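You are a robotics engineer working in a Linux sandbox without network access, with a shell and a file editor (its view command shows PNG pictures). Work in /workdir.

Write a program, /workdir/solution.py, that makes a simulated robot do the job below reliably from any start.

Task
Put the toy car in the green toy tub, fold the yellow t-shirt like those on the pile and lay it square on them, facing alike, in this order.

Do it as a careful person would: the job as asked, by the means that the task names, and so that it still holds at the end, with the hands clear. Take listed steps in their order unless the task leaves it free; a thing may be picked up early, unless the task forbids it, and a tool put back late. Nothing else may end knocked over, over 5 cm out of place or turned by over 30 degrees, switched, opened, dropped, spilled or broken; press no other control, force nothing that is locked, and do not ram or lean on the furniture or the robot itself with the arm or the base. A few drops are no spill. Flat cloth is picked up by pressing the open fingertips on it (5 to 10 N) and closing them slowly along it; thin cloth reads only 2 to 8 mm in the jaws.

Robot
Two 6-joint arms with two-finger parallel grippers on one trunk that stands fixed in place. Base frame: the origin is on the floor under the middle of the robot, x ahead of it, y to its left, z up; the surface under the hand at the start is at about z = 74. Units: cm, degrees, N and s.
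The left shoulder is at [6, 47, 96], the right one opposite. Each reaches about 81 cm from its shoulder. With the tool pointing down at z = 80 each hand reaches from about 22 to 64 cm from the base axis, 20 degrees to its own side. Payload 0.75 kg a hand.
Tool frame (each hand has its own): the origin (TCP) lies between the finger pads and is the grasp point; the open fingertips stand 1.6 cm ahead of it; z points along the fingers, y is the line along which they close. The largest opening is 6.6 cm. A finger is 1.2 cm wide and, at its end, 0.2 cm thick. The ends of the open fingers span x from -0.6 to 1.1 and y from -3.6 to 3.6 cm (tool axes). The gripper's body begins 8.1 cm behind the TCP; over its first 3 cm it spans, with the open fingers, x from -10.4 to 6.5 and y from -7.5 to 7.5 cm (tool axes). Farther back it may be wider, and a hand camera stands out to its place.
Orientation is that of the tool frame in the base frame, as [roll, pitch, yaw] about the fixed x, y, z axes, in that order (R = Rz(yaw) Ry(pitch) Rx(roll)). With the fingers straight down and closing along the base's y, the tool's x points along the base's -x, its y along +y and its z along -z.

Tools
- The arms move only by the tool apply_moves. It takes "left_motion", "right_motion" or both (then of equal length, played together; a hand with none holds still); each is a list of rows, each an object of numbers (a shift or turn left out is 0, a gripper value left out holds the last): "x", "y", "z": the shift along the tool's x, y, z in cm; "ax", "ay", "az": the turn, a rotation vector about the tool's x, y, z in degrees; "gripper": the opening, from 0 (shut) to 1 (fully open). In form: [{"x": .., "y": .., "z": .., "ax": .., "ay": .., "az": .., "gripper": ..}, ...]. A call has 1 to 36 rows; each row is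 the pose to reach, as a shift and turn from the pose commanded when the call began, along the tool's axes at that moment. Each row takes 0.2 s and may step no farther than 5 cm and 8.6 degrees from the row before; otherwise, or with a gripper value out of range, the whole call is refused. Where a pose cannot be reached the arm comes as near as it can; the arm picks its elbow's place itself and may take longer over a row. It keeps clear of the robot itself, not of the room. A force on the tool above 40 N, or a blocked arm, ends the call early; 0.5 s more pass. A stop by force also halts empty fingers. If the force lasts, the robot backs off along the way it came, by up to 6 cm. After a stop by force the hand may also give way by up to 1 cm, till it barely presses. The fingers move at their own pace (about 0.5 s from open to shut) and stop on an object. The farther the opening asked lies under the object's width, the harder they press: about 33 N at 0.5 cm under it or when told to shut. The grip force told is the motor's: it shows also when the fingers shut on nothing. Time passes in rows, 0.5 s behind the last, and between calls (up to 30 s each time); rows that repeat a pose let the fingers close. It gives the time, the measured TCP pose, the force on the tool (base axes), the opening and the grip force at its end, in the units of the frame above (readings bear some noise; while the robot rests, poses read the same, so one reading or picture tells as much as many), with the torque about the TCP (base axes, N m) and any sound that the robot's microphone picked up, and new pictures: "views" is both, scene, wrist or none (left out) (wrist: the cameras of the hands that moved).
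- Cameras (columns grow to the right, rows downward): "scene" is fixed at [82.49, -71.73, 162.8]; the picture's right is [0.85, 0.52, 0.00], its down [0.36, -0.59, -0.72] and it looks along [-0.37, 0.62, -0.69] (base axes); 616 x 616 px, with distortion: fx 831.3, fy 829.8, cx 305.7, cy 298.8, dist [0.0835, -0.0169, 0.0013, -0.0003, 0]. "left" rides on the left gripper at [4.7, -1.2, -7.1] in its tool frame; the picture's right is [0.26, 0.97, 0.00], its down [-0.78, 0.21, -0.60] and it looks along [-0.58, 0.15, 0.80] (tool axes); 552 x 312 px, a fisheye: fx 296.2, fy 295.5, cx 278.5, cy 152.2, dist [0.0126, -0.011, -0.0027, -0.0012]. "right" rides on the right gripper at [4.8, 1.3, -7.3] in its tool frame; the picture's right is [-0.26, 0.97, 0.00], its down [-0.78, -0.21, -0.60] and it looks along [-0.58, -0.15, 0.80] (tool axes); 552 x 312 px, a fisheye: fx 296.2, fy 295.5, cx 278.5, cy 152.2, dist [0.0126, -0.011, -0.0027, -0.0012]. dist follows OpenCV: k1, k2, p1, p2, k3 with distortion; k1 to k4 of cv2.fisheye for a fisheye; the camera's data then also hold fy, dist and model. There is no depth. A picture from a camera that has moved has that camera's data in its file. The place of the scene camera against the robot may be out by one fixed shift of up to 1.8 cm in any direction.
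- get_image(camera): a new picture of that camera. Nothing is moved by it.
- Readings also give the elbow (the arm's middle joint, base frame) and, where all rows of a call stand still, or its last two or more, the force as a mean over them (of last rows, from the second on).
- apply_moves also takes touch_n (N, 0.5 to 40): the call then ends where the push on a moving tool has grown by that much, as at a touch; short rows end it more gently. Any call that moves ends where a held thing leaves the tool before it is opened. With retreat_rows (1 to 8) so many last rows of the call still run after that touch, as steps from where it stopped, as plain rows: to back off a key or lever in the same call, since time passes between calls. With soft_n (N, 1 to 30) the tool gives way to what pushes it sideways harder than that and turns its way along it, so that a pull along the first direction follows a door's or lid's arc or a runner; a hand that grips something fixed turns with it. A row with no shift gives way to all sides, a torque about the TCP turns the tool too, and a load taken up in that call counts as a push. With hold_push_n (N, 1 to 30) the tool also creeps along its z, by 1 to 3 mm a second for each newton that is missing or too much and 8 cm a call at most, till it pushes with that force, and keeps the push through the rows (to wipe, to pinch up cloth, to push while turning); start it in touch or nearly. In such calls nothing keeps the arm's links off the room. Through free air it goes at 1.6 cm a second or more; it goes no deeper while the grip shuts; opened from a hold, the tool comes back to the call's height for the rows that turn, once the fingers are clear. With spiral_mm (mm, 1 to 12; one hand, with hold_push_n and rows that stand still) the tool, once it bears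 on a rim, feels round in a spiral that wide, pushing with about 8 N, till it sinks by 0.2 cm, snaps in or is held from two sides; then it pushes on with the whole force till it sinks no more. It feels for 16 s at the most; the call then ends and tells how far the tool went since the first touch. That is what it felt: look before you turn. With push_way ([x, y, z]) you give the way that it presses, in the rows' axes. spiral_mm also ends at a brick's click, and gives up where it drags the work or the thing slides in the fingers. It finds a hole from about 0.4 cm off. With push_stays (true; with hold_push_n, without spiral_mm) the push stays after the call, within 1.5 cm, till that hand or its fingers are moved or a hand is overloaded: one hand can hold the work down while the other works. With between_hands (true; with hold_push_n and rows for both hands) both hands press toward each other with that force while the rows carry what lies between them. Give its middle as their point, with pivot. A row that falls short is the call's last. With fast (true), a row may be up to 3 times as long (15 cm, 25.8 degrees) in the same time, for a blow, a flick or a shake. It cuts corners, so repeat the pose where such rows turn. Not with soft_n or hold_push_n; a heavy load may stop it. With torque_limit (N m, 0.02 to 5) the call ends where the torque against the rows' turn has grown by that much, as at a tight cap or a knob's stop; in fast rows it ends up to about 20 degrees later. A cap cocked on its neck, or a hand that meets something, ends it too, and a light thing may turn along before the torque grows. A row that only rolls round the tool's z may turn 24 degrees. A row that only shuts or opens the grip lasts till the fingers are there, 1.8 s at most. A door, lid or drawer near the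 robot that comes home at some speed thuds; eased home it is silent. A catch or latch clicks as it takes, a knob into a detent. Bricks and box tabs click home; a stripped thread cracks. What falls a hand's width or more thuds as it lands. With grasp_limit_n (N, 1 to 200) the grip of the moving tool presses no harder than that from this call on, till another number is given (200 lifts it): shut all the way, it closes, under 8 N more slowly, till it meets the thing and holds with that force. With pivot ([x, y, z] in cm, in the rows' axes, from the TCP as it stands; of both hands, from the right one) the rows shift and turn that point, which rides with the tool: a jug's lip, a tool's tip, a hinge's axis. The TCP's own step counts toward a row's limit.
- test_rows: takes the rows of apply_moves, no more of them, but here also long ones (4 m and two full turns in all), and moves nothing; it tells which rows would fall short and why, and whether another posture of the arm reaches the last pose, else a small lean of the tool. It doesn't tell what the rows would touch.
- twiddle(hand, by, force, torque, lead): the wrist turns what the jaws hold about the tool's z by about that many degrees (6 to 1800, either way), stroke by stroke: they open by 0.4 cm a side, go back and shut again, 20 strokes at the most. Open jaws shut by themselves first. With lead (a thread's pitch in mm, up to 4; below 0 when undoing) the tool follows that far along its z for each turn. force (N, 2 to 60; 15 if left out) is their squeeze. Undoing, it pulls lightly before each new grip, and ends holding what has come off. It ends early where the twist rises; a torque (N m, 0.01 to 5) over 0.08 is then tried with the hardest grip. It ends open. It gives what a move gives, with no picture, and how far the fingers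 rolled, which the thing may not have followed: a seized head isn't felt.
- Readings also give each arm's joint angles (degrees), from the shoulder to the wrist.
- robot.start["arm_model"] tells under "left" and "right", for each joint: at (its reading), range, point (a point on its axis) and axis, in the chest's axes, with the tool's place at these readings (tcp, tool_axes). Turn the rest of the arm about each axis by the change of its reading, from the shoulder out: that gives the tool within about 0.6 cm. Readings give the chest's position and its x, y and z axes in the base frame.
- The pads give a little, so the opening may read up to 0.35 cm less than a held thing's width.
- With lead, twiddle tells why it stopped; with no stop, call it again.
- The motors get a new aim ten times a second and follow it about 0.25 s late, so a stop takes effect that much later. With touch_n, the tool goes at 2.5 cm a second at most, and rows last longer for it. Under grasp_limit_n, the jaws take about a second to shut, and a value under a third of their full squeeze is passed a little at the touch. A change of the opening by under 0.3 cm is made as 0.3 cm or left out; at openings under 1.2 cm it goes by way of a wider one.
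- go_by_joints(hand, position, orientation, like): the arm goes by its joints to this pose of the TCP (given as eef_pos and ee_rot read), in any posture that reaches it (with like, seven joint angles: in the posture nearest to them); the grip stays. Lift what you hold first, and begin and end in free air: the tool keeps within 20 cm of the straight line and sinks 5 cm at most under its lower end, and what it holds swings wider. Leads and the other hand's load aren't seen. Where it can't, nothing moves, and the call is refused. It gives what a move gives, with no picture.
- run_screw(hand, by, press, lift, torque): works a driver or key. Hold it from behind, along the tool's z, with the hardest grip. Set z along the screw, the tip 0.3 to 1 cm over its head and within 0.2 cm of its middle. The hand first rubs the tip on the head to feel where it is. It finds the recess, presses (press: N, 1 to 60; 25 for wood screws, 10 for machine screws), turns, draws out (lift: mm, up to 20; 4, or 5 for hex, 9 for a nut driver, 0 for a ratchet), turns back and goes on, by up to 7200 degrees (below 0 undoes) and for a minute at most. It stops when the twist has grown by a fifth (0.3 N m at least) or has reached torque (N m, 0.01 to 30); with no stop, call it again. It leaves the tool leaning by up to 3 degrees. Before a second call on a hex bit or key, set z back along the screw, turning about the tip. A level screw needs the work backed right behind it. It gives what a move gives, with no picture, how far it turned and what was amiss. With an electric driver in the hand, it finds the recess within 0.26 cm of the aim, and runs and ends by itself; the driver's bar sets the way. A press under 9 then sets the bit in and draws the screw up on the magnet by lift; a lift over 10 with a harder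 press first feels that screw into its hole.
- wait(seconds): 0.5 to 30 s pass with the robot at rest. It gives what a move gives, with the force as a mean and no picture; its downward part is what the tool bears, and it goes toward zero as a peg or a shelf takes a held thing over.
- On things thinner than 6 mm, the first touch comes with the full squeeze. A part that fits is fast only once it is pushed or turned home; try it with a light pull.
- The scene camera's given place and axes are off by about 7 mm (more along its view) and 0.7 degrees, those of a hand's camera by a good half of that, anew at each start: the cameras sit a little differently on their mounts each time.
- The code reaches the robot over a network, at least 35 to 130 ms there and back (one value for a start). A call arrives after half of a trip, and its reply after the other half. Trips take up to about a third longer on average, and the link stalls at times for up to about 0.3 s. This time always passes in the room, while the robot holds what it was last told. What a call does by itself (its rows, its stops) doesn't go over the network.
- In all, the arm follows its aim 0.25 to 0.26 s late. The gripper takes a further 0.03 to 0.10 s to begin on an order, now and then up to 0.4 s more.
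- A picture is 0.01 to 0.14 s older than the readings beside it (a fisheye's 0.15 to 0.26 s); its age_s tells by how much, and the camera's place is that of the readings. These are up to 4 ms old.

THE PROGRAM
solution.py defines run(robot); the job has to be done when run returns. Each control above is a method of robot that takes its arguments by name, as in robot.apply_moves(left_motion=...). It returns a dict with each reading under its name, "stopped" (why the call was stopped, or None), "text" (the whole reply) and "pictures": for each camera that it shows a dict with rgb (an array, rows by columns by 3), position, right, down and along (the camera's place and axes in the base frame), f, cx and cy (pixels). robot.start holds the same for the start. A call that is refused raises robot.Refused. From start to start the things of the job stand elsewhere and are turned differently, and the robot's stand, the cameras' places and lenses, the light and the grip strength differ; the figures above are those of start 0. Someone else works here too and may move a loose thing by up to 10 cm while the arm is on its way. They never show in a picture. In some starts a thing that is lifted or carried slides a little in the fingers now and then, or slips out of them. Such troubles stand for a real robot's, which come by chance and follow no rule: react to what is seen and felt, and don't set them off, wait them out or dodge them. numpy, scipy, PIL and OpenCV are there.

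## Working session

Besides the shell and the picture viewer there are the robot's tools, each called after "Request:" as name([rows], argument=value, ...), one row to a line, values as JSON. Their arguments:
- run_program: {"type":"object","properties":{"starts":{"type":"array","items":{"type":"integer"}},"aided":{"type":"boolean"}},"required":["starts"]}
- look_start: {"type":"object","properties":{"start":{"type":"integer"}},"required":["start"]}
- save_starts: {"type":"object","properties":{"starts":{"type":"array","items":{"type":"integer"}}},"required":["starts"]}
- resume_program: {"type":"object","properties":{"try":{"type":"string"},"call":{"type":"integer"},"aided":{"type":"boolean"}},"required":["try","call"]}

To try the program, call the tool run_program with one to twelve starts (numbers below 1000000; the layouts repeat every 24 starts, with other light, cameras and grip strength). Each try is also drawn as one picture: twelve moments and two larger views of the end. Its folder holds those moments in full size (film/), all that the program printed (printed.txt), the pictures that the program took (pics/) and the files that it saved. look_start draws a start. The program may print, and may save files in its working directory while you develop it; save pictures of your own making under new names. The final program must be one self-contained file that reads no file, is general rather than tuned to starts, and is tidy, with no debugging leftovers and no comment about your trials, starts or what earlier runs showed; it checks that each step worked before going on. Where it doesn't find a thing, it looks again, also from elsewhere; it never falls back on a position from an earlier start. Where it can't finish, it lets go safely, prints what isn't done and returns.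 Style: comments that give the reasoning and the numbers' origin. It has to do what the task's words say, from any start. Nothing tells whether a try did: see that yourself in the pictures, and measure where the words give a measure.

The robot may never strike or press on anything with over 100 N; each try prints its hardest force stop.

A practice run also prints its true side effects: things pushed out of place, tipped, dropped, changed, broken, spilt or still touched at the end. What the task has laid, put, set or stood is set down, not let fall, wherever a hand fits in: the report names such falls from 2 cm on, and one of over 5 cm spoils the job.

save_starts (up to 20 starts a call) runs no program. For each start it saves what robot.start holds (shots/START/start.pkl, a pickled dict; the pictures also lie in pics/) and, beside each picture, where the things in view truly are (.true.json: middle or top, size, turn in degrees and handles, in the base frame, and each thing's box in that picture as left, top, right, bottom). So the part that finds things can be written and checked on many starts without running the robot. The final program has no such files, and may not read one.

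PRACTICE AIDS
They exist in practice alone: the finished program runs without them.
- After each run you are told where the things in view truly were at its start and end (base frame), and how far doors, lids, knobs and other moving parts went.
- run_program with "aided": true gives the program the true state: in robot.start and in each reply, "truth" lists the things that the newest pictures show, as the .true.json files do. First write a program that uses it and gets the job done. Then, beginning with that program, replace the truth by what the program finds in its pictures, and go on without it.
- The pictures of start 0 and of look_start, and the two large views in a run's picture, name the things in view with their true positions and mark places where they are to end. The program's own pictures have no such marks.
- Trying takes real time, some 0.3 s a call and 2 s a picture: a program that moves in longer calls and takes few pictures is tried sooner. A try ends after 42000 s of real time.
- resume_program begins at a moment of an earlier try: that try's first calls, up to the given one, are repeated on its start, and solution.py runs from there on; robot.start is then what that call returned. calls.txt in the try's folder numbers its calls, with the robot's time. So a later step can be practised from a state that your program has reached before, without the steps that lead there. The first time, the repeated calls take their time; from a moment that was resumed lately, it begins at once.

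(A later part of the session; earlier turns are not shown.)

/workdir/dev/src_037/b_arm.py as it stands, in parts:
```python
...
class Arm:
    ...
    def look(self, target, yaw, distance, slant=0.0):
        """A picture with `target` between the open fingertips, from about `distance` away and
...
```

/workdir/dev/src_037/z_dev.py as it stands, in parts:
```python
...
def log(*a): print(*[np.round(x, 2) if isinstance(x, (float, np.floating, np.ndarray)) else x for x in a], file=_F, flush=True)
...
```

```bash
cd /workdir && cat dev/tops.py dev/brief.py dev/row.py; python3 dev/brief.py 037 'PARAMS|RESULT|NOT DONE|REACH|PACKET|SLID|PULL' 330
```

```text
import sys,cv2,glob,numpy as np,os
# usage: tops.py run names(comma) height [starts]
run,names,h=sys.argv[1],sys.argv[2].split(','),int(sys.argv[3]); rows=[]
dirs=[f'/workdir/runs/{run}_start{s}' for s in sys.argv[4:]] or sorted(glob.glob(f'/workdir/runs/{run}_start*'),key=lambda d:int(d.split('start')[-1]))
for d in dirs:
    ims=[]
    for f in sorted(glob.glob(d+'/top_*.png')):
        n=os.path.basename(f)[8:-4]
        if n in names:
            im=cv2.imread(f); s=h/im.shape[0]; im=cv2.resize(im,None,fx=s,fy=s,interpolation=cv2.INTER_AREA if s<1 else cv2.INTER_CUBIC)[:h]
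            t=d.split('start')[-1]+' '+os.path.basename(f)[4:-4]; cv2.putText(im,t,(2,12),0,.42,(255,255,255),3); cv2.putText(im,t,(2,12),0,.42,(0,0,200),1); ims.append(im)
    if ims: rows.append(np.hstack(ims))
W=max(r.shape[1] for r in rows); per=max(1,int(os.environ.get('W',1500))//W)
rows=[cv2.copyMakeBorder(r,0,0,0,W-r.shape[1],0) for r in rows]
while len(rows)%per: rows.append(np.zeros_like(rows[0]))
cv2.imwrite('/workdir/dev/s.jpg',np.vstack([np.hstack(rows[i:i+per]) for i in range(0,len(rows),per)]),[1,88])
import sys,glob,re
run,keys=sys.argv[1],sys.argv[2]; w=int(sys.argv[3]) if len(sys.argv)>3 else 200
for d in sorted(glob.glob(f'/workdir/runs/{run}_start*'),key=lambda d:int(d.split('start')[-1])):
    print('==',d.split('start')[-1])
    for l in open(d+'/log.txt'):
        if re.search(keys,l): print(re.sub(r"[\'\(\)]|, -?1\)(?=:)|np.float64",'',re.sub(r'\s+',' ',l.strip()))[:w])
import sys,cv2,glob,numpy as np,os
# row.py height cols run1 run2 ... : all top_*.png of these runs, a new row per run
h,cols=int(sys.argv[1]),int(sys.argv[2]); rows=[]; only=os.environ.get('N','').split(',') if os.environ.get('N') else None
for r in sys.argv[3:]:
  for d in sorted(glob.glob(f'/workdir/runs/{r}*' if '_' not in r else f'/workdir/runs/{r}')):
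    ims=[]
    for f in sorted(glob.glob(d+'/top_*.png')):
        if only and os.path.basename(f)[8:-4] not in only: continue
        im=cv2.imread(f); im=cv2.resize(im,(h,h),interpolation=cv2.INTER_AREA); t=os.path.basename(d).replace('start','')+' '+os.path.basename(f)[4:-4]
        cv2.putText(im,t,(2,12),0,.42,(255,255,255),3); cv2.putText(im,t,(2,12),0,.42,(0,0,200),1); ims.append(im)
    while len(ims)%cols and not os.environ.get('F'): ims.append(np.zeros((h,h,3),np.uint8))
    rows+=ims
while len(rows)%cols: rows.append(np.zeros((h,h,3),np.uint8))
cv2.imwrite('/workdir/dev/s.jpg',np.vstack([np.hstack(rows[i:i+cols]) for i in range(0,len(rows),cols)]),[1,88])
== 3
PARAMS {ha: 2.05, ht: 0, hd: 4.28, hp: 52, hb: -0.8, hh: 4, hr: 0, D: 26, ga: 10.36, gb: 0.84, gt: 8, be: 1.0, z1: 10, z2: 11.5, z3: 10, ze: 7.5, back: 0, ca: 3.0, cb: 4.49, cr: 45, sr: 60, sw: 3.5, sa: 0.8, da: -0.3, bf: 9.2, hk: 0.49, ca: 3.0, cb: 5.07, cr: 60, sr: 45, sw: 4.5, sa: 0.8, da: -0.0, bf: 8.89, hk: 0.43}
NOT DONE the left hand cant look at [22. -3. 77.]
== 6
PARAMS {ha: 1.63, ht: 0, hd: 4.17, hp: 52, hb: -0.8, hh: 4, hr: 60, D: 23, ga: 10.89, gb: 1.77, gt: 8, be: 1.0, z1: 10, z2: 11.5, z3: 11, ze: 7.5, back: 0, ca: 3.0, cb: 4.72, cr: 45, sr: 45, sw: 4.5, sa: 0.8, da: -0.72, bf: 9.3, hk: 0.44, ca: 4.5, cb: 5.23, cr: 60, sr: 45, sw: 3.5, sa: 0.62, da: -0.11, bf: 8.57, hk: 0.5}
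PULL 9.47
SLID 5.2
PACKET [ 60.51 -34.26] 6.19 size 25.23 17.63
PACKET [ 49.44 -48.83] 8.19 size 25.84 17.29
PACKET [ 51.98 -71.95] 8.69 size 22.66 19.66
RESULT [ 0.44 -0.29] 1.0 size 22.66 19.66 corners [[-0.3, 1.3], [0.1, 0.3], [0.9, 0.9], [0.6, 0.7]]
== 7
PARAMS {ha: 1.66, ht: 5, hd: 3.64, hp: 99, hb: -0.8, hh: 9, hr: 60, D: 23, ga: 10.33, gb: 0.87, gt: 11, be: 1.0, z1: 10, z2: 11.5, z3: 11, ze: 9.5, back: 2, ca: 3.0, cb: 4.45, cr: 45, sr: 45, sw: 3.5, sa: 0.8, da: 0.04, bf: 9.16, hk: 0.48, ca: 4.5, cb: 4.54, cr: 45, sr: 45, sw: 4.5, sa: 0.8, da: -0.43, bf: 8.83, hk: 0.43}
58 lead<turn_sleeve r 103.0 [ 68. -17.1 75.4] err [ 0.1 -0.7 1.1] F [5.0, 3.1, 1.7] op 0.31 33.1 REACH
59 lead<turn_sleeve r 103.8 [ 68. -17.1 75.4] err [ 0. -0.6 0.4] F [6.2, 4.0, 0.5] op 0.31 32.8 REACH
60 lead<turn_sleeve r 104.6 [ 68. -17.1 75.4] err [-0. -0.5 0.3] F [5.4, 4.1, 1.2] op 0.31 33.2 REACH
PULL 0.0
SLID -0.7
PACKET [ 64.72 -31.31] 2.58 size 22.36 18.14
PACKET [ 54.43 -33.58] 4.28 size 22.11 18.12
PACKET [ 54.9 -33.42] 3.78 size 22.09 18.13
PACKET [ 57.19 -55.75] 3.78 size 21.76 18.84
RESULT [-0.05 0.46] -1.0 size 21.76 18.84 corners [[0.1, -0.2], [-0.2, 1.1], [-0.3, 0.1], [-0.0, 0.7]]
== 8
PARAMS {ha: 1.73, ht: 5, hd: 3.91, hp: 52, hb: -0.8, hh: 6.5, hr: 60, D: 23, ga: 9.92, gb: 1.52, gt: 8, be: 1.0, z1: 10, z2: 11.5, z3: 10, ze: 7.5, back: 0, ca: 3.0, cb: 5.31, cr: 45, sr: 45, sw: 4.5, sa: 0.8, da: -0.21, bf: 9.08, hk: 0.47, ca: 3.0, cb: 4.27, cr: 45, sr: 45, sw: 4.5, sa: 0.8, da: -0.03, bf: 8.52, hk: 0.5}
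PULL 1.65
SLID 2.35
PACKET [ 58.83 -24.78] 9.67 size 24.4 17.02
PACKET [ 36.93 -39.13] 1.06 size 24.99 16.86
PACKET [ 36. -62.67] 6.06 size 22.83 19.5
RESULT [-0.56 -0.5 ] 5.0 size 22.83 19.5 corners [[0.1, 2.2], [1.8, -0.8], [0.7, 0.2], [-1.0, 1.2]]
== 12
PARAMS {ha: 1.07, ht: 0, hd: 4.2, hp: 52, hb: -0.8, hh: 4, hr: 0, D: 23, ga: 10.9, gb: 1.35, gt: 8, be: 1.0, z1: 10, z2: 11.5, z3: 11, ze: 7.5, back: 0, ca: 3.0, cb: 4.47, cr: 60, sr: 60, sw: 4.5, sa: 0.62, da: -0.74, bf: 9.13, hk: 0.5, ca: 3.0, cb: 4.94, cr: 45, sr: 45, sw: 4.5, sa: 0.8, da: -0.49, bf: 8.87, hk: 0.49}
58 lead<turn_sleeve r 106.5 [ 55.8 -11.3 76.7] err [ 0.5 -2.7 2.3] F [-3.7, -4.5, 3.9] op 0.29 26.7 REACH
59 lead<turn_sleeve r 107.4 [ 55.8 -11.3 76.7] err [ 0. -1.9 1.7] F [2.4, 4.2, 1.6] op 0.29 25.9 REACH
60 lead<turn_sleeve r 108.2 [ 55.8 -11.3 76.7] err [-0. -1.7 1.2] F [3.3, 3.7, 0.9] op 0.29 26.2 REACH
PULL 1.01
SLID 2.99
PACKET [ 59.55 -22.19] -9.31 size 24.2 18.79
PACKET [ 48.49 -30.47] -18.54 size 24.72 18.74
PACKET [ 48.33 -29.39] -15.04 size 24.9 19.0
PACKET [ 48.61 -30.26] -17.04 size 24.94 19.2
PACKET [ 48.67 -30.32] -17.54 size 24.99 19.24
PACKET [ 40.81 -51.22] -11.54 size 22.35 19.88
RESULT [0.64 0.31] 8.5 size 22.35 19.88 corners [[-2.1, 2.2], [0.9, -0.5], [2.2, -1.1], [-0.8, 2.8]]
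== 15
PARAMS {ha: 1.69, ht: 5, hd: 3.51, hp: 52, hb: 0, hh: 4, hr: 0, D: 26, ga: 11.08, gb: 1.17, gt: 8, be: 1.0, z1: 10, z2: 11.5, z3: 11, ze: 7.5, back: 0, ca: 3.0, cb: 4.48, cr: 60, sr: 60, sw: 3.5, sa: 0.8, da: -0.68, bf: 9.35, hk: 0.43, ca: 4.5, cb: 5.33, cr: 45, sr: 60, sw: 3.5, sa: 0.8, da: -0.07, bf: 8.51, hk: 0.47}
67 lead<turn_sleeve r 118.3 [ 62. -16.5 76.5] err [ 0.4 -4.3 2.9] F [0.9, 1.4, 3.0] op 0.32 27.4 REACH
68 lead<turn_sleeve r 119.1 [ 62. -16.5 76.5] err [ 0.2 -3.8 2.6] F [2.4, 2.6, 2.2] op 0.32 27.1 REACH
69 lead<turn_sleeve r 120.3 [ 62. -16.5 76.5] err [-0. -1.3 0.9] F [-0.5, -0.9, 2.8] op 0.32 27.1 REACH
PULL 3.91
SLID 0.45
PACKET [ 56.23 -23.93] 0.97 size 23.23 17.95
PACKET [ 41.32 -34.03] 3.62 size 23.68 17.99
PACKET [ 43.28 -59.98] 6.12 size 22.46 20.42
RESULT [ 0.46 -0.32] 2.0 size 22.46 20.42 corners [[-0.6, 1.9], [0.1, 0.5], [1.0, 1.1], [0.3, 1.3]]
== 16
PARAMS {ha: 2.1, ht: 0, hd: 3.96, hp: 52, hb: 0, hh: 6.5, hr: 60, D: 26, ga: 10.72, gb: 0.98, gt: 11, be: 1.0, z1: 10, z2: 11.5, z3: 11, ze: 7.5, back: 2, ca: 4.5, cb: 4.97, cr: 60, sr: 45, sw: 4.5, sa: 0.8, da: -0.29, bf: 9.05, hk: 0.45, ca: 3.0, cb: 5.12, cr: 45, sr: 45, sw: 4.5, sa: 0.62, da: -0.37, bf: 8.58, hk: 0.5}
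PULL 1.55
SLID -0.01
PACKET [ 56.73 -28.66] 8.41 size 21.9 17.39
PACKET [ 42.26 -38.16] -3.88 size 22.26 17.31
PACKET [ 40.82 -64.59] -2.88 size 21.65 19.61
RESULT [-0.03 -0.55] 1.5 size 21.65 19.61 corners [[-0.4, 1.6], [0.1, -0.0], [0.0, 1.1], [-0.5, 0.5]]
== 18
PARAMS {ha: 1.8, ht: 5, hd: 3.93, hp: 99, hb: 0, hh: 6.5, hr: 60, D: 26, ga: 10.05, gb: 1.05, gt: 8, be: 1.0, z1: 10, z2: 11.5, z3: 10, ze: 9.5, back: 2, ca: 3.0, cb: 4.57, cr: 45, sr: 45, sw: 4.5, sa: 0.8, da: -0.54, bf: 9.27, hk: 0.5, ca: 4.5, cb: 4.58, cr: 45, sr: 60, sw: 4.5, sa: 0.8, da: -0.2, bf: 8.54, hk: 0.45}
PULL 0.0
SLID -0.01
PACKET [ 59.77 -23.65] 1.88 size 23.28 17.76
PACKET [ 36. -35.05] 13.57 size 23.64 17.66
PACKET [ 42.01 -61.21] 16.07 size 22.1 19.44
RESULT [-0.44 -0.94] 1.5 size 22.1 19.44 corners [[0.2, 1.9], [0.7, -0.5], [-0.1, 1.4], [-0.6, 0.1]]
== 19
PARAMS {ha: 1.51, ht: 5, hd: 3.48, hp: 99, hb: 0, hh: 6.5, hr: 0, D: 26, ga: 10.52, gb: 1.39, gt: 8, be: 1.0, z1: 10, z2: 11.5, z3: 11, ze: 9.5, back: 2, ca: 4.5, cb: 4.84, cr: 45, sr: 60, sw: 4.5, sa: 0.8, da: -0.03, bf: 9.0, hk: 0.45, ca: 3.0, cb: 5.35, cr: 45, sr: 60, sw: 3.5, sa: 0.8, da: -0.72, bf: 8.73, hk: 0.49}
61 lead<turn_sleeve r 125.7 [ 64.2 -19.3 76.7] err [ 0.1 -4.1 2.9] F [-1.1, -3.0, 3.9] op 0.33 29.1 REACH
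62 lead<turn_sleeve r 126.5 [ 64.2 -19.3 76.7] err [ 0.1 -3.6 2.5] F [4.0, 3.4, 0.2] op 0.33 28.0 REACH
63 lead<turn_sleeve r 127.4 [ 64.2 -19.3 76.7] err [-0.1 -3.2 2. ] F [4.8, 4.3, -0.6] op 0.33 29.1 REACH
PULL 0.0
SLID 0.24
PACKET [ 61.73 -24.74] -3.52 size 21.99 18.34
PACKET [ 49.88 -41.42] -10.36 size 22.58 18.34
PACKET [ 44. -66.32] -5.86 size 21.03 20.09
RESULT [-0.84 0.04] 7.0 size 21.03 20.09 corners [[-0.9, 2.2], [1.5, -0.3], [-0.2, -0.4], [-2.6, 2.3]]
== 20
PARAMS {ha: 1.49, ht: 0, hd: 4.3, hp: 99, hb: 0, hh: 4, hr: 0, D: 23, ga: 11.06, gb: 1.74, gt: 8, be: 1.0, z1: 10, z2: 11.5, z3: 10, ze: 7.5, back: 2, ca: 4.5, cb: 5.39, cr: 60, sr: 60, sw: 3.5, sa: 0.62, da: 0.01, bf: 9.32, hk: 0.46, ca: 4.5, cb: 4.36, cr: 60, sr: 60, sw: 3.5, sa: 0.8, da: 0.02, bf: 8.89, hk: 0.5}
61 lead<turn_sleeve r 112.7 [ 66. -15.2 77.5] err [ 0. -1.2 0.7] F [-2.0, -2.9, 3.6] op 0.32 23.0 REACH
62 lead<turn_sleeve r 113.7 [ 66. -15.2 77.5] err [-0.1 -0.7 0.1] F [4.8, 4.3, 0.1] op 0.32 23.3 REACH
63 lead<turn_sleeve r 114.6 [ 66. -15.2 77.5] err [-0.2 -0.7 -0.1] F [-0.1, -2.3, 0.6] op 0.32 23.0 REACH
PULL 0.0
SLID -2.2
PACKET [ 63.51 -30.09] -0.34 size 22.14 19.03
PACKET [ 46.94 -31.53] 2.63 size 22.36 19.04
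PACKET [ 48.56 -55.16] 3.63 size 21.31 20.12
RESULT [-0.28 -1.01] 0.5 size 21.31 20.12 corners [[-0.1, 2.2], [0.0, -0.0], [-0.5, 2.0], [-0.7, 0.1]]
== 21
PARAMS {ha: 1.41, ht: 0, hd: 3.39, hp: 99, hb: -0.8, hh: 4, hr: 0, D: 26, ga: 10.68, gb: 0.96, gt: 11, be: 1.0, z1: 10, z2: 11.5, z3: 10, ze: 9.5, back: 2, ca: 3.0, cb: 4.53, cr: 60, sr: 45, sw: 3.5, sa: 0.8, da: -0.44, bf: 9.37, hk: 0.46, ca: 3.0, cb: 5.36, cr: 45, sr: 60, sw: 3.5, sa: 0.8, da: -0.59, bf: 8.52, hk: 0.47}
PULL 0.0
SLID 2.67
PACKET [ 61. -16.27] 3.32 size 22.9 17.7
PACKET [ 33.36 -30.12] 19.62 size 23.59 17.12
PACKET [ 32.76 -28.9 ] 21.62 size 23.42 16.91
PACKET [ 39.83 -53.95] 32.62 size 21.86 18.59
RESULT [-1.53 1.16] 13.0 size 21.86 18.59 corners [[-0.9, 1.4], [3.3, -1.2], [0.2, -3.6], [-4.0, 3.7]]
== 23
PARAMS {ha: 1.78, ht: 0, hd: 3.56, hp: 52, hb: 0, hh: 6.5, hr: 0, D: 26, ga: 11.06, gb: 1.56, gt: 11, be: 1.0, z1: 10, z2: 11.5, z3: 10, ze: 7.5, back: 2, ca: 4.5, cb: 5.15, cr: 60, sr: 45, sw: 4.5, sa: 0.62, da: -0.46, bf: 9.3, hk: 0.5, ca: 4.5, cb: 5.37, cr: 45, sr: 60, sw: 4.5, sa: 0.62, da: -0.77, bf: 8.68, hk: 0.44}
PULL 1.15
SLID 1.05
PACKET [ 57.62 -22.73] 10.84 size 22.39 18.04
PACKET [ 50.72 -43.75] -18.63 size 22.75 17.85
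PACKET [ 41.45 -68.25] -16.13 size 21.5 19.83
RESULT [-0.63 -0.7 ] 3.5 size 21.5 19.83 corners [[-0.2, 2.3], [1.0, -0.5], [-0.3, 0.9], [-1.5, 0.9]]
```

```bash
cd /workdir && W=1500 python3 dev/tops.py 037 end 370
```

```text
(no output)
```

View /workdir/dev/s.jpg

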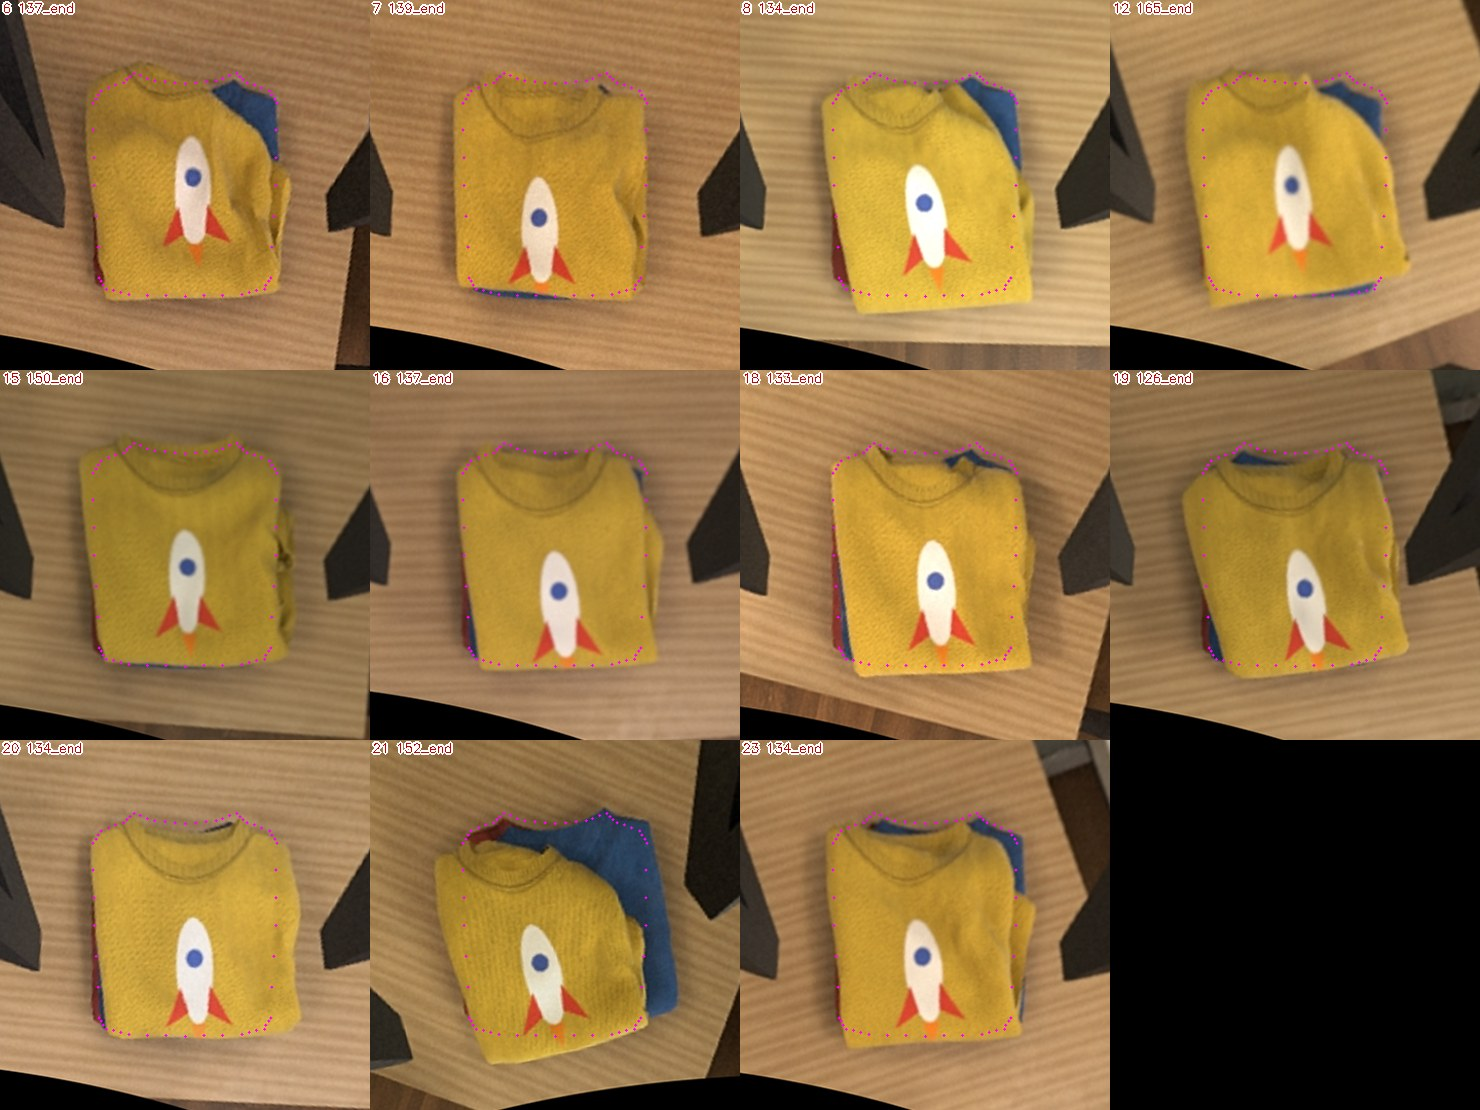

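```bash
cd /workdir && W=1600 python3 dev/tops.py 037 strip,packet,side 260
```

```text
(no output)
```

View /workdir/dev/s.jpg

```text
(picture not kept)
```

```bash
cd /workdir
sed -n '3,200p' runs/037_start3/log.txt | cut -c1-210 | tail -45; echo; grep -v TRUTH runs/037_start21/log.txt | tail -62 | cut -c1-190
```

```text
3 look<survey r 4.7 [ 39.8 -21.8  96.2] err [ 0.3 -0.   0.8] F [1.8, 0.9, 3.6] op 6.61 0.0  
5 look<survey r 7.4 [ 35.1 -39.6  99.5] err [ 0.2  0.2 -0.5] F [7.5, 4.6, 0.9] op 6.61 0.1  
7 look<survey r 11.9 [ 52.6 -35.6  94.7] err [-0.3  0.2  0.1] F [-15.0, -3.3, -2.6] op 6.61 0.0  
9 park<survey r 14.3 [ 32.  -37.6  98. ] err [0.3 0.1 0.1] F [7.3, 2.2, 2.6] op 6.61 0.1  
10 look<survey l 17.3 [27.9 -3.4 96. ] err [0.4 0.  0.6] F [1.3, -2.2, 5.1] op 6.61 0.1  
12 look<survey l 19.2 [37.5  0.1 92.6] err [-0.1  0.1 -0.2] F [-8.0, 13.6, -2.1] op 6.61 0.1  
CALIB [0.5 0.4 0.5 0.3 0.4 0.3 0.4 0.3 0.5] [-0.1  0.1  0.   2.3  3.7 -2.1  0.   0.3 -0.1 -0.2 -0.4 -0.1 -0.  -0.2
  0.4] [ 25.17 -26.37] 7.31
  TRUTH yellow t-shirt {'centre': [48.1, -23.9, 74.2], 'corners': [[23.1, -10.2, 74.2], [27.2, -43.3, 74.2], [62.6, -47.6, 74.3], [56.4, 2.5, 74.3]], 'top_z': 74.8, 'own_corners': [[27.2, -43.3, 74.2], [23.1, -
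  TRUTH local neck [43.3  -0.64] own [[-0.1, -17.0], [0.0, 16.3], [34.6, 24.7], [34.4, -25.8]]
15 look<locate l 22.1 [37.5 11.9 97.2] err [-0.1 -0.1 -1.1] F [-2.2, 1.6, -4.9] op 6.61 0.0  
TUB [43.18  8.92] 92.94
  TRUTH green toy tub {'centre': [43.2, 8.4, 76.2], 'yaw': -88.0, 'tilt': 0}
17 look<locate l 25.2 [22.5 -0.6 82.1] err [ 0.4 -0.   0.7] F [-4.0, 11.2, 0.9] op 6.61 0.0  
CAR [22.52 -2.95] 151.26
  TRUTH toy car {'centre': [22.9, -3.1, 76.2], 'yaw': -28.0, 'tilt': 0}
PLAN cost 16
19 hover<pick_up l 30.6 [22.8 -3.1 81.3] err [-0.1 -0.3  0.3] F [-8.0, 16.8, 1.4] op 6.61 0.0  
car share 0.76 0.06
21 descend<pick_up l 34.0 [22.9 -2.8 75.3] err [-0.  -0.4  0.7] F [-0.9, 1.0, 3.4] op 6.61 0.1  
22 descend<pick_up l 35.1 [22.9 -2.8 74.6] err [-0.1 -0.3  0.6] F [-3.0, 4.6, 3.0] op 6.61 0.0  
23 pick_up<run l 37.0 [22.9 -2.8 74.6] err [-0.  -0.3  0.5] F [-0.2, -2.8, 4.1] op 2.55 32.7  
24 withdraw<pick_up l 38.6 [22.9 -2.8 85. ] err [-0.3  0.5 -1.3] F [-0.6, -0.6, -3.9] op 2.55 33.1  
25 hover<deliver l 46.4 [39.   7.3 84.2] err [-0.5 -0.1 -0.6] F [-3.4, 4.2, -2.5] op 2.55 33.4  
26 hover<deliver l 49.0 [42.6  9.5 82.7] err [-0.2 -0.4  0.6] F [0.8, -3.4, 3.2] op 2.55 32.8  
tub share outside 0.0
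28 descend<deliver l 50.6 [43.4  9.1 75.7] err [-1.   0.   5.8] F [3.8, -4.8, -2.0] op 2.55 32.7 stopped in row 4 (left hand): the force on the tool changed by as much as was as 
29 descend<deliver l 52.4 [43.4  9.1 75.7] err [-0.8 -0.1  4.4] F [4.7, -5.3, -2.7] op 2.55 32.8 stopped in row 6 (left hand): the force on the tool changed by as much as was as 
30 descend<deliver l 53.8 [43.4  9.1 75.7] err [-0.8 -0.   4. ] F [-6.7, 9.5, -1.7] op 2.55 32.5 stopped in row 4 (left hand): the force on the tool changed by as much as was as 
31 withdraw<deliver l 55.0 [41.9  9.8 85. ] err [ 0.1 -0.1 -0.5] F [12.0, -15.6, -2.0] op 2.55 33.4  
32 hover<deliver l 62.8 [26.3 -0.7 84.2] err [0.6 0.1 0.2] F [-4.0, 9.1, -0.7] op 2.55 32.5  
33 hover<deliver l 65.4 [22.8 -3.1 82.3] err [ 0.8 -0.1  0.7] F [-3.2, 9.1, 1.3] op 2.55 32.8  
34 descend<deliver l 69.0 [22.3 -3.  75.3] err [ 1.  -0.2  0.8] F [-1.4, 2.3, 3.2] op 2.55 33.1  
35 descend<deliver l 70.2 [22.3 -3.  74.5] err [ 1.  -0.3  0.9] F [-0.2, 2.0, 2.2] op 2.55 33.3  
36 deliver<run l 71.7 [22.3 -3.  74.5] err [ 0.9 -0.3  0.8] F [-0.9, 3.4, 2.4] op 3.94 0.1  
37 withdraw<deliver l 73.3 [22.3 -3.  85. ] err [ 0.6  0.2 -1.1] F [0.3, -0.4, -5.5] op 3.94 0.0  
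39 look<locate l 79.4 [37.5 11.8 97.2] err [-0.2  0.1 -0.7] F [3.4, -4.5, -1.8] op 6.61 0.0  
TUB [43.28  8.87] 92.29
  TRUTH green toy tub {'centre': [43.2, 8.4, 76.2], 'yaw': -88.0, 'tilt': 0}
NOT DONE the left hand can't look at [22. -3. 77.]

103 set_on<slide r 189.9 [ 52.8 -17.2  79.9] err [0.3 0.5 0.2] F [1.3, 1.8, 4.2] op 6.6 0.0  
104 set_on<slide r 191.1 [ 52.8 -17.3  76.2] err [0.3 0.5 0.2] F [2.0, 2.5, 3.1] op 6.6 0.0  
105 set_on<slide r 193.7 [ 52.6 -17.8  76.2] err [ 0.3  0.6 -1.5] F [-2.4, -1.2, 8.6] op 6.6 0.0  
106 slide<fold_hem r 195.3 [ 56.7 -17.5  73.8] err [-0.1  0.9  0.9] F [-16.4, -7.9, 7.9] op 6.6 0.1  
short [ 0.49 -0.35 -0.14]
107 slide<fold_hem r 196.3 [ 57.1 -17.8  73.8] err [-0.3  1.1  0.9] F [-17.6, -6.9, 7.8] op 6.59 0.2  
108 slide<fold_hem r 198.2 [ 55.9 -17.1  81.5] err [-0.2 -0.4 -1.8] F [-1.0, -0.5, -6.0] op 6.6 0.1  
109 look<look_at r 201.4 [ 29.7 -13.4 111.7] err [ 0.3 -0.1 -0.8] F [1.2, -0.4, -5.4] op 6.6 0.1  
STRIP [ 26.7  -19.17] 4.32 neck 42.58 width [14.9, 15.9, 16.7, 17.0, 17.1, 17.0, 16.7, 16.6, 16.8, 16.4]
111 set_on<pinch r 205.5 [ 27.8 -19.   79. ] err [0.6 0.2 1.1] F [2.0, 1.3, 3.3] op 6.6 0.0  
112 set_on<pinch r 206.8 [ 27.9 -19.   75.2] err [0.6 0.4 1. ] F [1.9, 0.7, 3.9] op 6.6 0.1  
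113 set_on<pinch r 209.4 [ 27.4 -19.4  75.2] err [ 0.7  0.5 -0.9] F [-1.6, -3.0, 13.1] op 6.58 0.2  
114 pinch<fold_hem r 212.4 [ 27.4 -19.4  73.5] err [0.8 0.6 0.9] F [-0.6, -2.6, 11.2] op 0.42 32.8  
115 pinch<fold_hem r 213.6 [ 27.3 -19.4  75.8] err [ 0.4  0.1 -0.4] F [2.7, 4.9, -5.9] op 0.42 32.8  
PINCH off [ 0.15  0.23 -0.24] 0.42 32.8
PULL 0.0
116 lead<fold_hem r 220.8 [ 64.5 -17.3  77.7] err [-0.2  0.7  0.2] F [0.5, 2.1, 2.8] op 0.42 32.9  
117 let_go<fold_hem r 222.2 [ 64.5 -17.3  77.7] err [-0.1  0.7  0.1] F [6.3, 4.0, 2.0] op 3.02 0.2  
118 let_go<fold_hem r 223.8 [ 63.2 -17.8  85.4] err [-0.6  0.3 -2. ] F [8.5, 5.5, -3.4] op 3.02 0.0  
SLID 2.67
121 look<locate r 229.2 [ 36.4 -48.6 110.9] err [ 0.1  0.1 -0.8] F [-1.5, 0.9, -5.0] op 6.6 0.2  
PILE [ 41.66 -54.53] 19.62 1.0 [0.62 0.16]
123 look<measure_packet r 232.1 [ 43.9 -19.5 105.9] err [ 0.1 -0.1  0.4] F [-12.8, -9.4, -8.4] op 6.6 0.0  
PACKET [ 61.   -16.27] 3.32 size 22.9 17.7
LINE [30.8   3.55] -16.31
125 set_on<slide r 235.1 [ 56.4 -16.4  80.1] err [0.2 0.6 0.6] F [3.5, 3.1, 4.6] op 6.6 0.0  
126 set_on<slide r 236.3 [ 56.4 -16.4  76.4] err [0.2 0.6 0.6] F [3.4, 2.6, 3.6] op 6.6 0.0  
127 set_on<slide r 238.9 [ 56.3 -17.   76.4] err [ 0.2  0.7 -1.2] F [-0.4, 0.2, 8.3] op 6.6 0.1  
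128 slide<line_up r 245.3 [ 28.9 -32.2  74.4] err [1.4 0.9 0.6] F [7.7, 3.1, 8.5] op 6.59 0.1  
short [-1.06 -0.21 -0.41]
129 slide<line_up r 246.5 [ 27.7 -32.4  74.2] err [1.4 0.8 0.8] F [8.5, 2.0, 8.9] op 6.6 0.1  
130 slide<line_up r 248.3 [ 28.8 -31.3  81.6] err [-0.2 -0.2 -0.2] F [-1.2, -0.8, -6.5] op 6.6 0.0  
131 look<measure_packet r 251.2 [ 28.6 -26.4 108.8] err [ 0.  -0.4  0. ] F [-7.9, -7.4, -6.3] op 6.6 0.1  
PACKET [ 33.36 -30.12] 19.62 size 23.59 17.12
LINE [-0.22 -0.21] -0.0
133 set_on<pinch r 254.1 [ 29.2 -23.2  80.2] err [0.4 0.2 0.6] F [1.6, 1.0, 3.2] op 6.6 0.1  
134 set_on<pinch r 255.3 [ 29.2 -23.3  76.5] err [0.4 0.4 0.5] F [1.3, 1.5, 3.4] op 6.6 0.1  
135 set_on<pinch r 257.9 [ 28.9 -23.7  76.5] err [ 0.4  0.3 -2. ] F [-2.4, -3.8, 12.4] op 6.58 0.2  
136 pinch<bite_edge r 260.4 [ 28.9 -23.7  73.7] err [0.4 0.4 1. ] F [-1.7, -1.6, 11.3] op 0.45 33.1  
137 pinch<bite_edge r 261.6 [ 28.8 -23.7  76.1] err [ 0.1  0.1 -0.1] F [5.3, 5.0, -6.4] op 0.38 33.3  
PINCH off [-0.04 -0.02 -1.19] 0.38 33.3
138 let_go<pinch r 263.0 [ 28.8 -23.7  76.1] err [-0.   0.2 -0. ] F [2.5, 2.7, -4.9] op 3.98 0.1  
139 let_go<pinch r 264.4 [ 28.4 -22.9  84. ] err [-0.1 -0.6 -0.3] F [-0.3, -1.8, -3.8] op 3.98 0.1  
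140 look<measure_packet r 267.0 [ 28.8 -26.5 108.8] err [-0.2  0.   0. ] F [-8.6, -4.7, -5.9] op 6.58 0.0  
PACKET [ 32.76 -28.9 ] 21.62 size 23.42 16.91
LINE [-0.29  1.14] 2.0
142 set_on<pinch r 270.0 [ 27.7 -23.3  80.3] err [0.4 0.4 0.8] F [2.2, 1.6, 4.6] op 6.58 0.1  
143 set_on<pinch r 271.2 [ 27.7 -23.4  76.6] err [0.3 0.4 0.8] F [1.4, 2.0, 2.1] op 6.58 0.0  
144 set_on<pinch r 273.8 [ 27.5 -23.7  76.6] err [ 0.3  0.5 -1.9] F [0.2, -0.3, 11.2] op 6.6 0.9  
145 pinch<bite_edge r 276.8 [ 27.5 -23.7  73.9] err [0.5 0.5 1. ] F [1.6, 0.7, 9.4] op 0.73 23.6  
146 pinch<bite_edge r 278.0 [ 27.4 -23.7  76.3] err [ 0.2  0.2 -0. ] F [4.8, 6.1, -5.2] op 0.72 23.0  
PINCH off [ 0.13  0.21 -1.09] 0.72 23.0
ROLLS [0, 30, 55, 55, 55, 55, 55]
147 lead<page_turn r 285.9 [ 42.6 -60.8  82. ] err [-0.1  0.3 -0.4] F [7.1, -6.2, 0.1] op 0.64 20.8  
END off [-1.66 -4.8 ] 7.0 0.64
148 page_turn<run r 287.3 [ 42.3 -59.8  83.2] err [-0.2  0.3 -1. ] F [9.9, -8.2, -5.5] op 4.04 0.1  
149 page_turn<run r 288.7 [ 42.8 -61.2  89.3] err [-0.4  0.8 -1.4] F [-0.9, 0.6, -5.2] op 4.04 0.0  
150 look<measure_packet r 291.7 [ 36.9 -53.6 112.7] err [-0.2 -0.3 -1. ] F [-0.8, -0.2, -6.1] op 6.6 0.1  
PACKET [ 39.83 -53.95] 32.62 size 21.86 18.59
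RESULT [-1.53  1.16] 13.0 size 21.86 18.59 corners [[-0.9, 1.4], [3.3, -1.2], [0.2, -3.6], [-4.0, 3.7]]
153 look<inspect r 296.4 [ 31.4 -39.3  86.8] err [-0.   0.2  0.9] F [2.4, 0.1, 4.6] op 6.6 0.1  
155 park<run r 299.5 [ 32.1 -37.3  98.6] err [-0.6  0.   0. ] F [-8.0, -1.3, -4.5] op 6.6 0.1  
```

```bash
cd /workdir && python3 dev/brief.py 037 'PINCH|ROLLS|END off|STRIP' 150 | awk '/==/{printf "\n%s ", $0; next} /PINCH/{printf "p%s ", $(NF-1); next} /STRIP/{next} {printf "| %s ", $0}'; echo; for s in 6 7 8 12 15 16 18 19 20 21 23; do grep "TRUTH yellow" runs/037_start$s/log.txt | tail -1 | cut -c1-420; done
```

```text
== 3 
== 6 p0.33 p0.33 p0.31 p0.31 p0.53 p0.79 | ROLLS [0, 30, 55, 53, 29, 12, 12] | END off [-0.1 -6.49] 6.75 0.77 
== 7 p0.31 p0.31 p0.31 p0.29 p0.5 p0.65 | ROLLS [0, 30, 55, 55, 53, 30, 36] | END off [-0.61 -5.91] 7.25 0.47 
== 8 p0.32 p0.32 p0.32 p0.56 p0.59 p0.77 | ROLLS [0, 30, 55, 55, 55, 55, 55] | END off [-1.18 -6.4 ] 7.14 0.66 
== 12 p0.35 p0.3 p0.29 p0.33 p0.39 p0.36 p0.7 | ROLLS [0, 30, 55, 55, 55, 55, 55] | END off [-1.02 -6.8 ] 7.57 0.7 
== 15 p0.32 p0.32 p0.32 p0.35 p0.23 p0.43 p1.04 | ROLLS [0, 30, 55, 55, 55, 55, 55] | END off [-0.07 -7.25] 7.43 0.84 
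== 16 p0.34 p0.32 p0.29 p0.35 p0.55 p0.57 | ROLLS [0, 30, 55, 55, 55, 55, 55] | END off [-0.34 -5.58] 6.36 0.55 
== 18 p0.3 p0.32 p0.3 p0.28 p0.33 p0.6 | ROLLS [0, 30, 55, 55, 55, 55, 55] | END off [-1.31 -5.57] 6.54 0.59 
== 19 p0.33 p0.37 p0.33 p0.33 p0.44 p0.7 | ROLLS [0, 30, 55, 55, 55, 55, 55] | END off [-0.39 -5.5 ] 7.16 0.67 
== 20 p0.34 p0.34 p0.32 p0.36 p0.59 p0.83 | ROLLS [0, 30, 55, 55, 55, 55, 55] | END off [-0.35 -5.73] 6.15 0.77 
== 21 p0.35 p0.33 p0.31 p0.3 p0.42 p0.38 p0.72 | ROLLS [0, 30, 55, 55, 55, 55, 55] | END off [-1.66 -4.8 ] 7.0 0.64 
== 23 p0.32 p0.32 p0.32 p0.29 p0.32 p0.65 | ROLLS [0, 30, 55, 55, 55, 55, 55] | END off [-0.78 -5.44] 6.1 0.65 
  TRUTH yellow t-shirt {'centre': [50.5, -72.0, 79.9], 'corners': [[39.4, -66.1, 79.7], [42.1, -82.0, 80.2], [57.8, -76.3, 80.2], [60.7, -61.4, 77.6]], 'top_z': 83.4, 'own_corners': [[53.5, -68.1, 79.7], [54.1, -74.8, 78.3], [54.3, -64.9, 78.6], [57.6, -72.2, 80.4]], 'lies_open': 0.25, 'neck': [59.5, -68.5, 78.3]}
  TRUTH yellow t-shirt {'centre': [56.7, -56.0, 79.8], 'corners': [[47.4, -47.6, 78.9], [48.8, -65.2, 79.9], [66.2, -63.4, 80.0], [66.0, -45.2, 78.1]], 'top_z': 83.5, 'own_corners': [[68.0, -55.0, 78.5], [56.5, -62.7, 80.6], [60.7, -53.7, 79.4], [62.1, -57.6, 79.9]], 'lies_open': 0.26, 'neck': [67.5, -53.9, 80.0]}
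  TRUTH yellow t-shirt {'centre': [35.2, -62.6, 79.7], 'corners': [[24.4, -56.1, 78.8], [26.0, -72.8, 79.2], [47.0, -65.2, 78.9], [45.4, -51.8, 77.2]], 'top_z': 83.0, 'own_corners': [[42.7, -60.5, 78.6], [33.8, -68.9, 80.4], [40.0, -57.6, 80.0], [42.1, -63.7, 79.8]], 'lies_open': 0.27, 'neck': [46.9, -60.4, 79.3]}
  TRUTH yellow t-shirt {'centre': [39.2, -50.6, 79.8], 'corners': [[28.2, -57.9, 81.2], [45.3, -57.7, 80.3], [53.3, -45.7, 77.4], [31.6, -39.7, 79.7]], 'top_z': 83.0, 'own_corners': [[44.4, -46.3, 79.9], [42.8, -52.3, 78.3], [44.4, -53.9, 79.6], [47.6, -48.8, 78.3]], 'lies_open': 0.26, 'neck': [50.1, -54.1, 78.9]}
  TRUTH yellow t-shirt {'centre': [42.4, -60.2, 79.5], 'corners': [[32.2, -52.8, 79.1], [34.4, -70.5, 78.9], [53.4, -67.6, 78.7], [51.9, -48.7, 77.9]], 'top_z': 82.7, 'own_corners': [[52.6, -57.0, 78.6], [41.7, -69.1, 80.7], [45.5, -53.5, 79.8], [48.7, -62.0, 79.8]], 'lies_open': 0.29, 'neck': [54.0, -58.4, 78.3]}
  TRUTH yellow t-shirt {'centre': [39.9, -64.5, 79.7], 'corners': [[30.7, -56.4, 79.7], [30.3, -73.0, 79.6], [49.9, -71.7, 78.9], [50.1, -55.7, 79.4]], 'top_z': 81.9, 'own_corners': [[50.7, -62.5, 79.1], [48.7, -67.7, 78.3], [43.5, -59.8, 80.1], [45.3, -64.7, 80.3]], 'lies_open': 0.25, 'neck': [50.4, -63.7, 79.3]}
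  TRUTH yellow t-shirt {'centre': [41.1, -61.4, 79.8], 'corners': [[29.1, -57.1, 79.2], [34.2, -72.5, 79.4], [52.0, -65.8, 78.3], [48.9, -49.5, 79.0]], 'top_z': 82.6, 'own_corners': [[49.5, -58.2, 79.6], [48.2, -61.5, 78.3], [45.5, -56.7, 79.6], [47.5, -61.1, 80.7]], 'lies_open': 0.26, 'neck': [51.3, -58.3, 78.8]}
  TRUTH yellow t-shirt {'centre': [43.3, -66.6, 79.6], 'corners': [[34.7, -58.5, 79.1], [33.4, -74.8, 79.4], [51.6, -76.2, 78.6], [53.8, -57.5, 78.2]], 'top_z': 82.3, 'own_corners': [[53.5, -66.3, 78.6], [50.7, -69.9, 78.3], [46.9, -63.0, 79.1], [50.5, -63.6, 79.3]], 'lies_open': 0.26, 'neck': [53.9, -67.3, 78.5]}
  TRUTH yellow t-shirt {'centre': [47.2, -55.8, 79.6], 'corners': [[37.7, -47.6, 79.6], [39.1, -65.4, 79.7], [56.7, -64.3, 78.6], [56.7, -45.3, 79.0]], 'top_z': 82.0, 'own_corners': [[56.5, -54.5, 78.8], [56.7, -58.3, 78.5], [50.7, -52.9, 79.4], [52.3, -55.4, 79.7]], 'lies_open': 0.27, 'neck': [57.6, -54.3, 78.5]}
  TRUTH yellow t-shirt {'centre': [39.1, -54.6, 79.6], 'corners': [[27.1, -53.5, 77.2], [36.2, -66.5, 80.1], [48.6, -55.3, 79.2], [44.2, -41.5, 77.0]], 'top_z': 83.4, 'own_corners': [[44.4, -45.3, 79.0], [42.2, -57.2, 78.3], [37.9, -47.5, 78.5], [46.3, -55.0, 80.9]], 'lies_open': 0.24, 'neck': [48.2, -48.9, 78.5]}
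  TRUTH yellow t-shirt {'centre': [40.4, -67.0, 79.6], 'corners': [[28.9, -72.4, 80.3], [47.8, -76.7, 78.4], [53.3, -61.7, 79.1], [33.3, -56.6, 79.2]], 'top_z': 82.0, 'own_corners': [[51.6, -65.0, 79.4], [44.3, -71.2, 78.3], [45.1, -64.1, 79.2], [45.5, -69.8, 80.1]], 'lies_open': 0.25, 'neck': [50.9, -69.1, 78.3]}
```

```bash
cd /workdir && cat > dev/strips.py <<'E'
import sys,cv2,glob,numpy as np,re,ast
# strips.py run : last look after the right side, and the strip, enlarged, with params
run=sys.argv[1]; name=sys.argv[2] if len(sys.argv)>2 else 'strip'; ims=[]
for d in sorted(glob.glob(f'/workdir/runs/{run}_start*'),key=lambda d:int(d.split('start')[-1])):
    fs=sorted(glob.glob(d+f'/top_*_{name}.png'))
    if not fs: continue
    P=ast.literal_eval([l for l in open(d+'/log.txt') if l.startswith('PARAMS')][0][7:])
    im=cv2.imread(fs[0] if name=='strip' else fs[-1]); im=im[15:335,100:250]; im=cv2.resize(im,None,fx=1.75,fy=1.75,interpolation=cv2.INTER_CUBIC)
    g=im.astype(np.float32); g=g/np.percentile(g[...,2],90)*215; im=np.clip(g,0,255).astype(np.uint8)
    im=cv2.copyMakeBorder(im,46,0,0,2,0)
    keys=[k[0] for k in P if isinstance(k,tuple) and k[1]==1 and k[0] not in('hk','da')]
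    cv2.putText(im,d.split('start')[-1]+'  '+' '.join(keys),(2,12),0,.4,(255,255,255),1)
    for i,s in enumerate((1,-1)): cv2.putText(im,'LR'[i]+' '+' '.join('%g'%round(P[k,s],1) for k in keys),(2,26+14*i),0,.4,(255,255,255),1)
    ims.append(im)
while len(ims)%6: ims.append(np.zeros_like(ims[0]))
cv2.imwrite('/workdir/dev/s.jpg',np.vstack([np.hstack(ims[i:i+6]) for i in range(0,len(ims),6)]),[1,90])
E
python3 dev/strips.py 037; python3 dev/brief.py 037 'STRIP' 150 | grep -v == | cut -d' ' -f5-
```

```text
2.19 neck 41.84 width [16.3, 16.9, 16.9, 17.1, 17.3, 17.1, 17.2, 17.0, 16.9, 16.9]
1.08 neck 42.24 width [14.7, 15.6, 16.3, 16.8, 17.3, 17.5, 17.3, 17.0, 17.7, 17.9]
4.34 neck 42.2 width [15.3, 16.0, 16.5, 16.8, 16.8, 16.8, 16.7, 16.8, 16.8, 16.8]
3.17 neck 42.56 width [15.3, 16.0, 16.5, 16.8, 16.9, 16.9, 16.8, 16.7, 16.8, 16.8]
-7.29 neck 42.16 width [16.0, 17.2, 18.1, 18.7, 18.9, 18.8, 18.5, 18.1, 17.4, 17.4]
-7.81 neck 42.58 width [15.9, 17.1, 18.0, 18.6, 18.9, 18.8, 18.5, 18.2, 17.6, 17.4]
1.34 neck 42.49 width [15.1, 16.1, 16.8, 17.2, 17.5, 17.7, 17.7, 17.7, 17.8, 18.0]
1.47 neck 42.43 width [15.5, 16.3, 17.0, 17.2, 17.5, 17.6, 17.6, 17.7, 17.8, 17.9]
4.81 neck 42.45 width [15.4, 16.1, 16.6, 16.7, 16.8, 16.7, 16.5, 16.4, 16.3, 16.5]
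5.91 neck 42.44 width [15.5, 16.3, 16.8, 17.0, 17.0, 16.8, 16.6, 16.6, 16.6, 16.6]
2.38 neck 42.31 width [15.2, 16.0, 16.7, 17.0, 17.3, 17.5, 17.4, 17.4, 17.6, 17.5]
0.48 neck 42.01 width [14.9, 15.8, 16.8, 17.2, 17.6, 18.0, 17.8, 18.2, 18.4, 18.3]
1.16 neck 42.42 width [15.4, 16.1, 17.0, 17.7, 18.2, 18.5, 18.8, 19.1, 19.1, 19.0]
4.14 neck 42.32 width [14.7, 16.0, 16.7, 17.0, 17.2, 17.0, 16.7, 16.7, 16.8, 16.4]
4.32 neck 42.58 width [14.9, 15.9, 16.7, 17.0, 17.1, 17.0, 16.7, 16.6, 16.8, 16.4]
7.5 neck 41.78 width [16.1, 16.9, 17.5, 17.6, 17.4, 16.7, 16.3, 16.6, 16.8, 16.6]
8.84 neck 42.46 width [16.0, 16.6, 17.1, 17.2, 17.1, 16.9, 16.2, 16.7, 16.8, 16.5]
```

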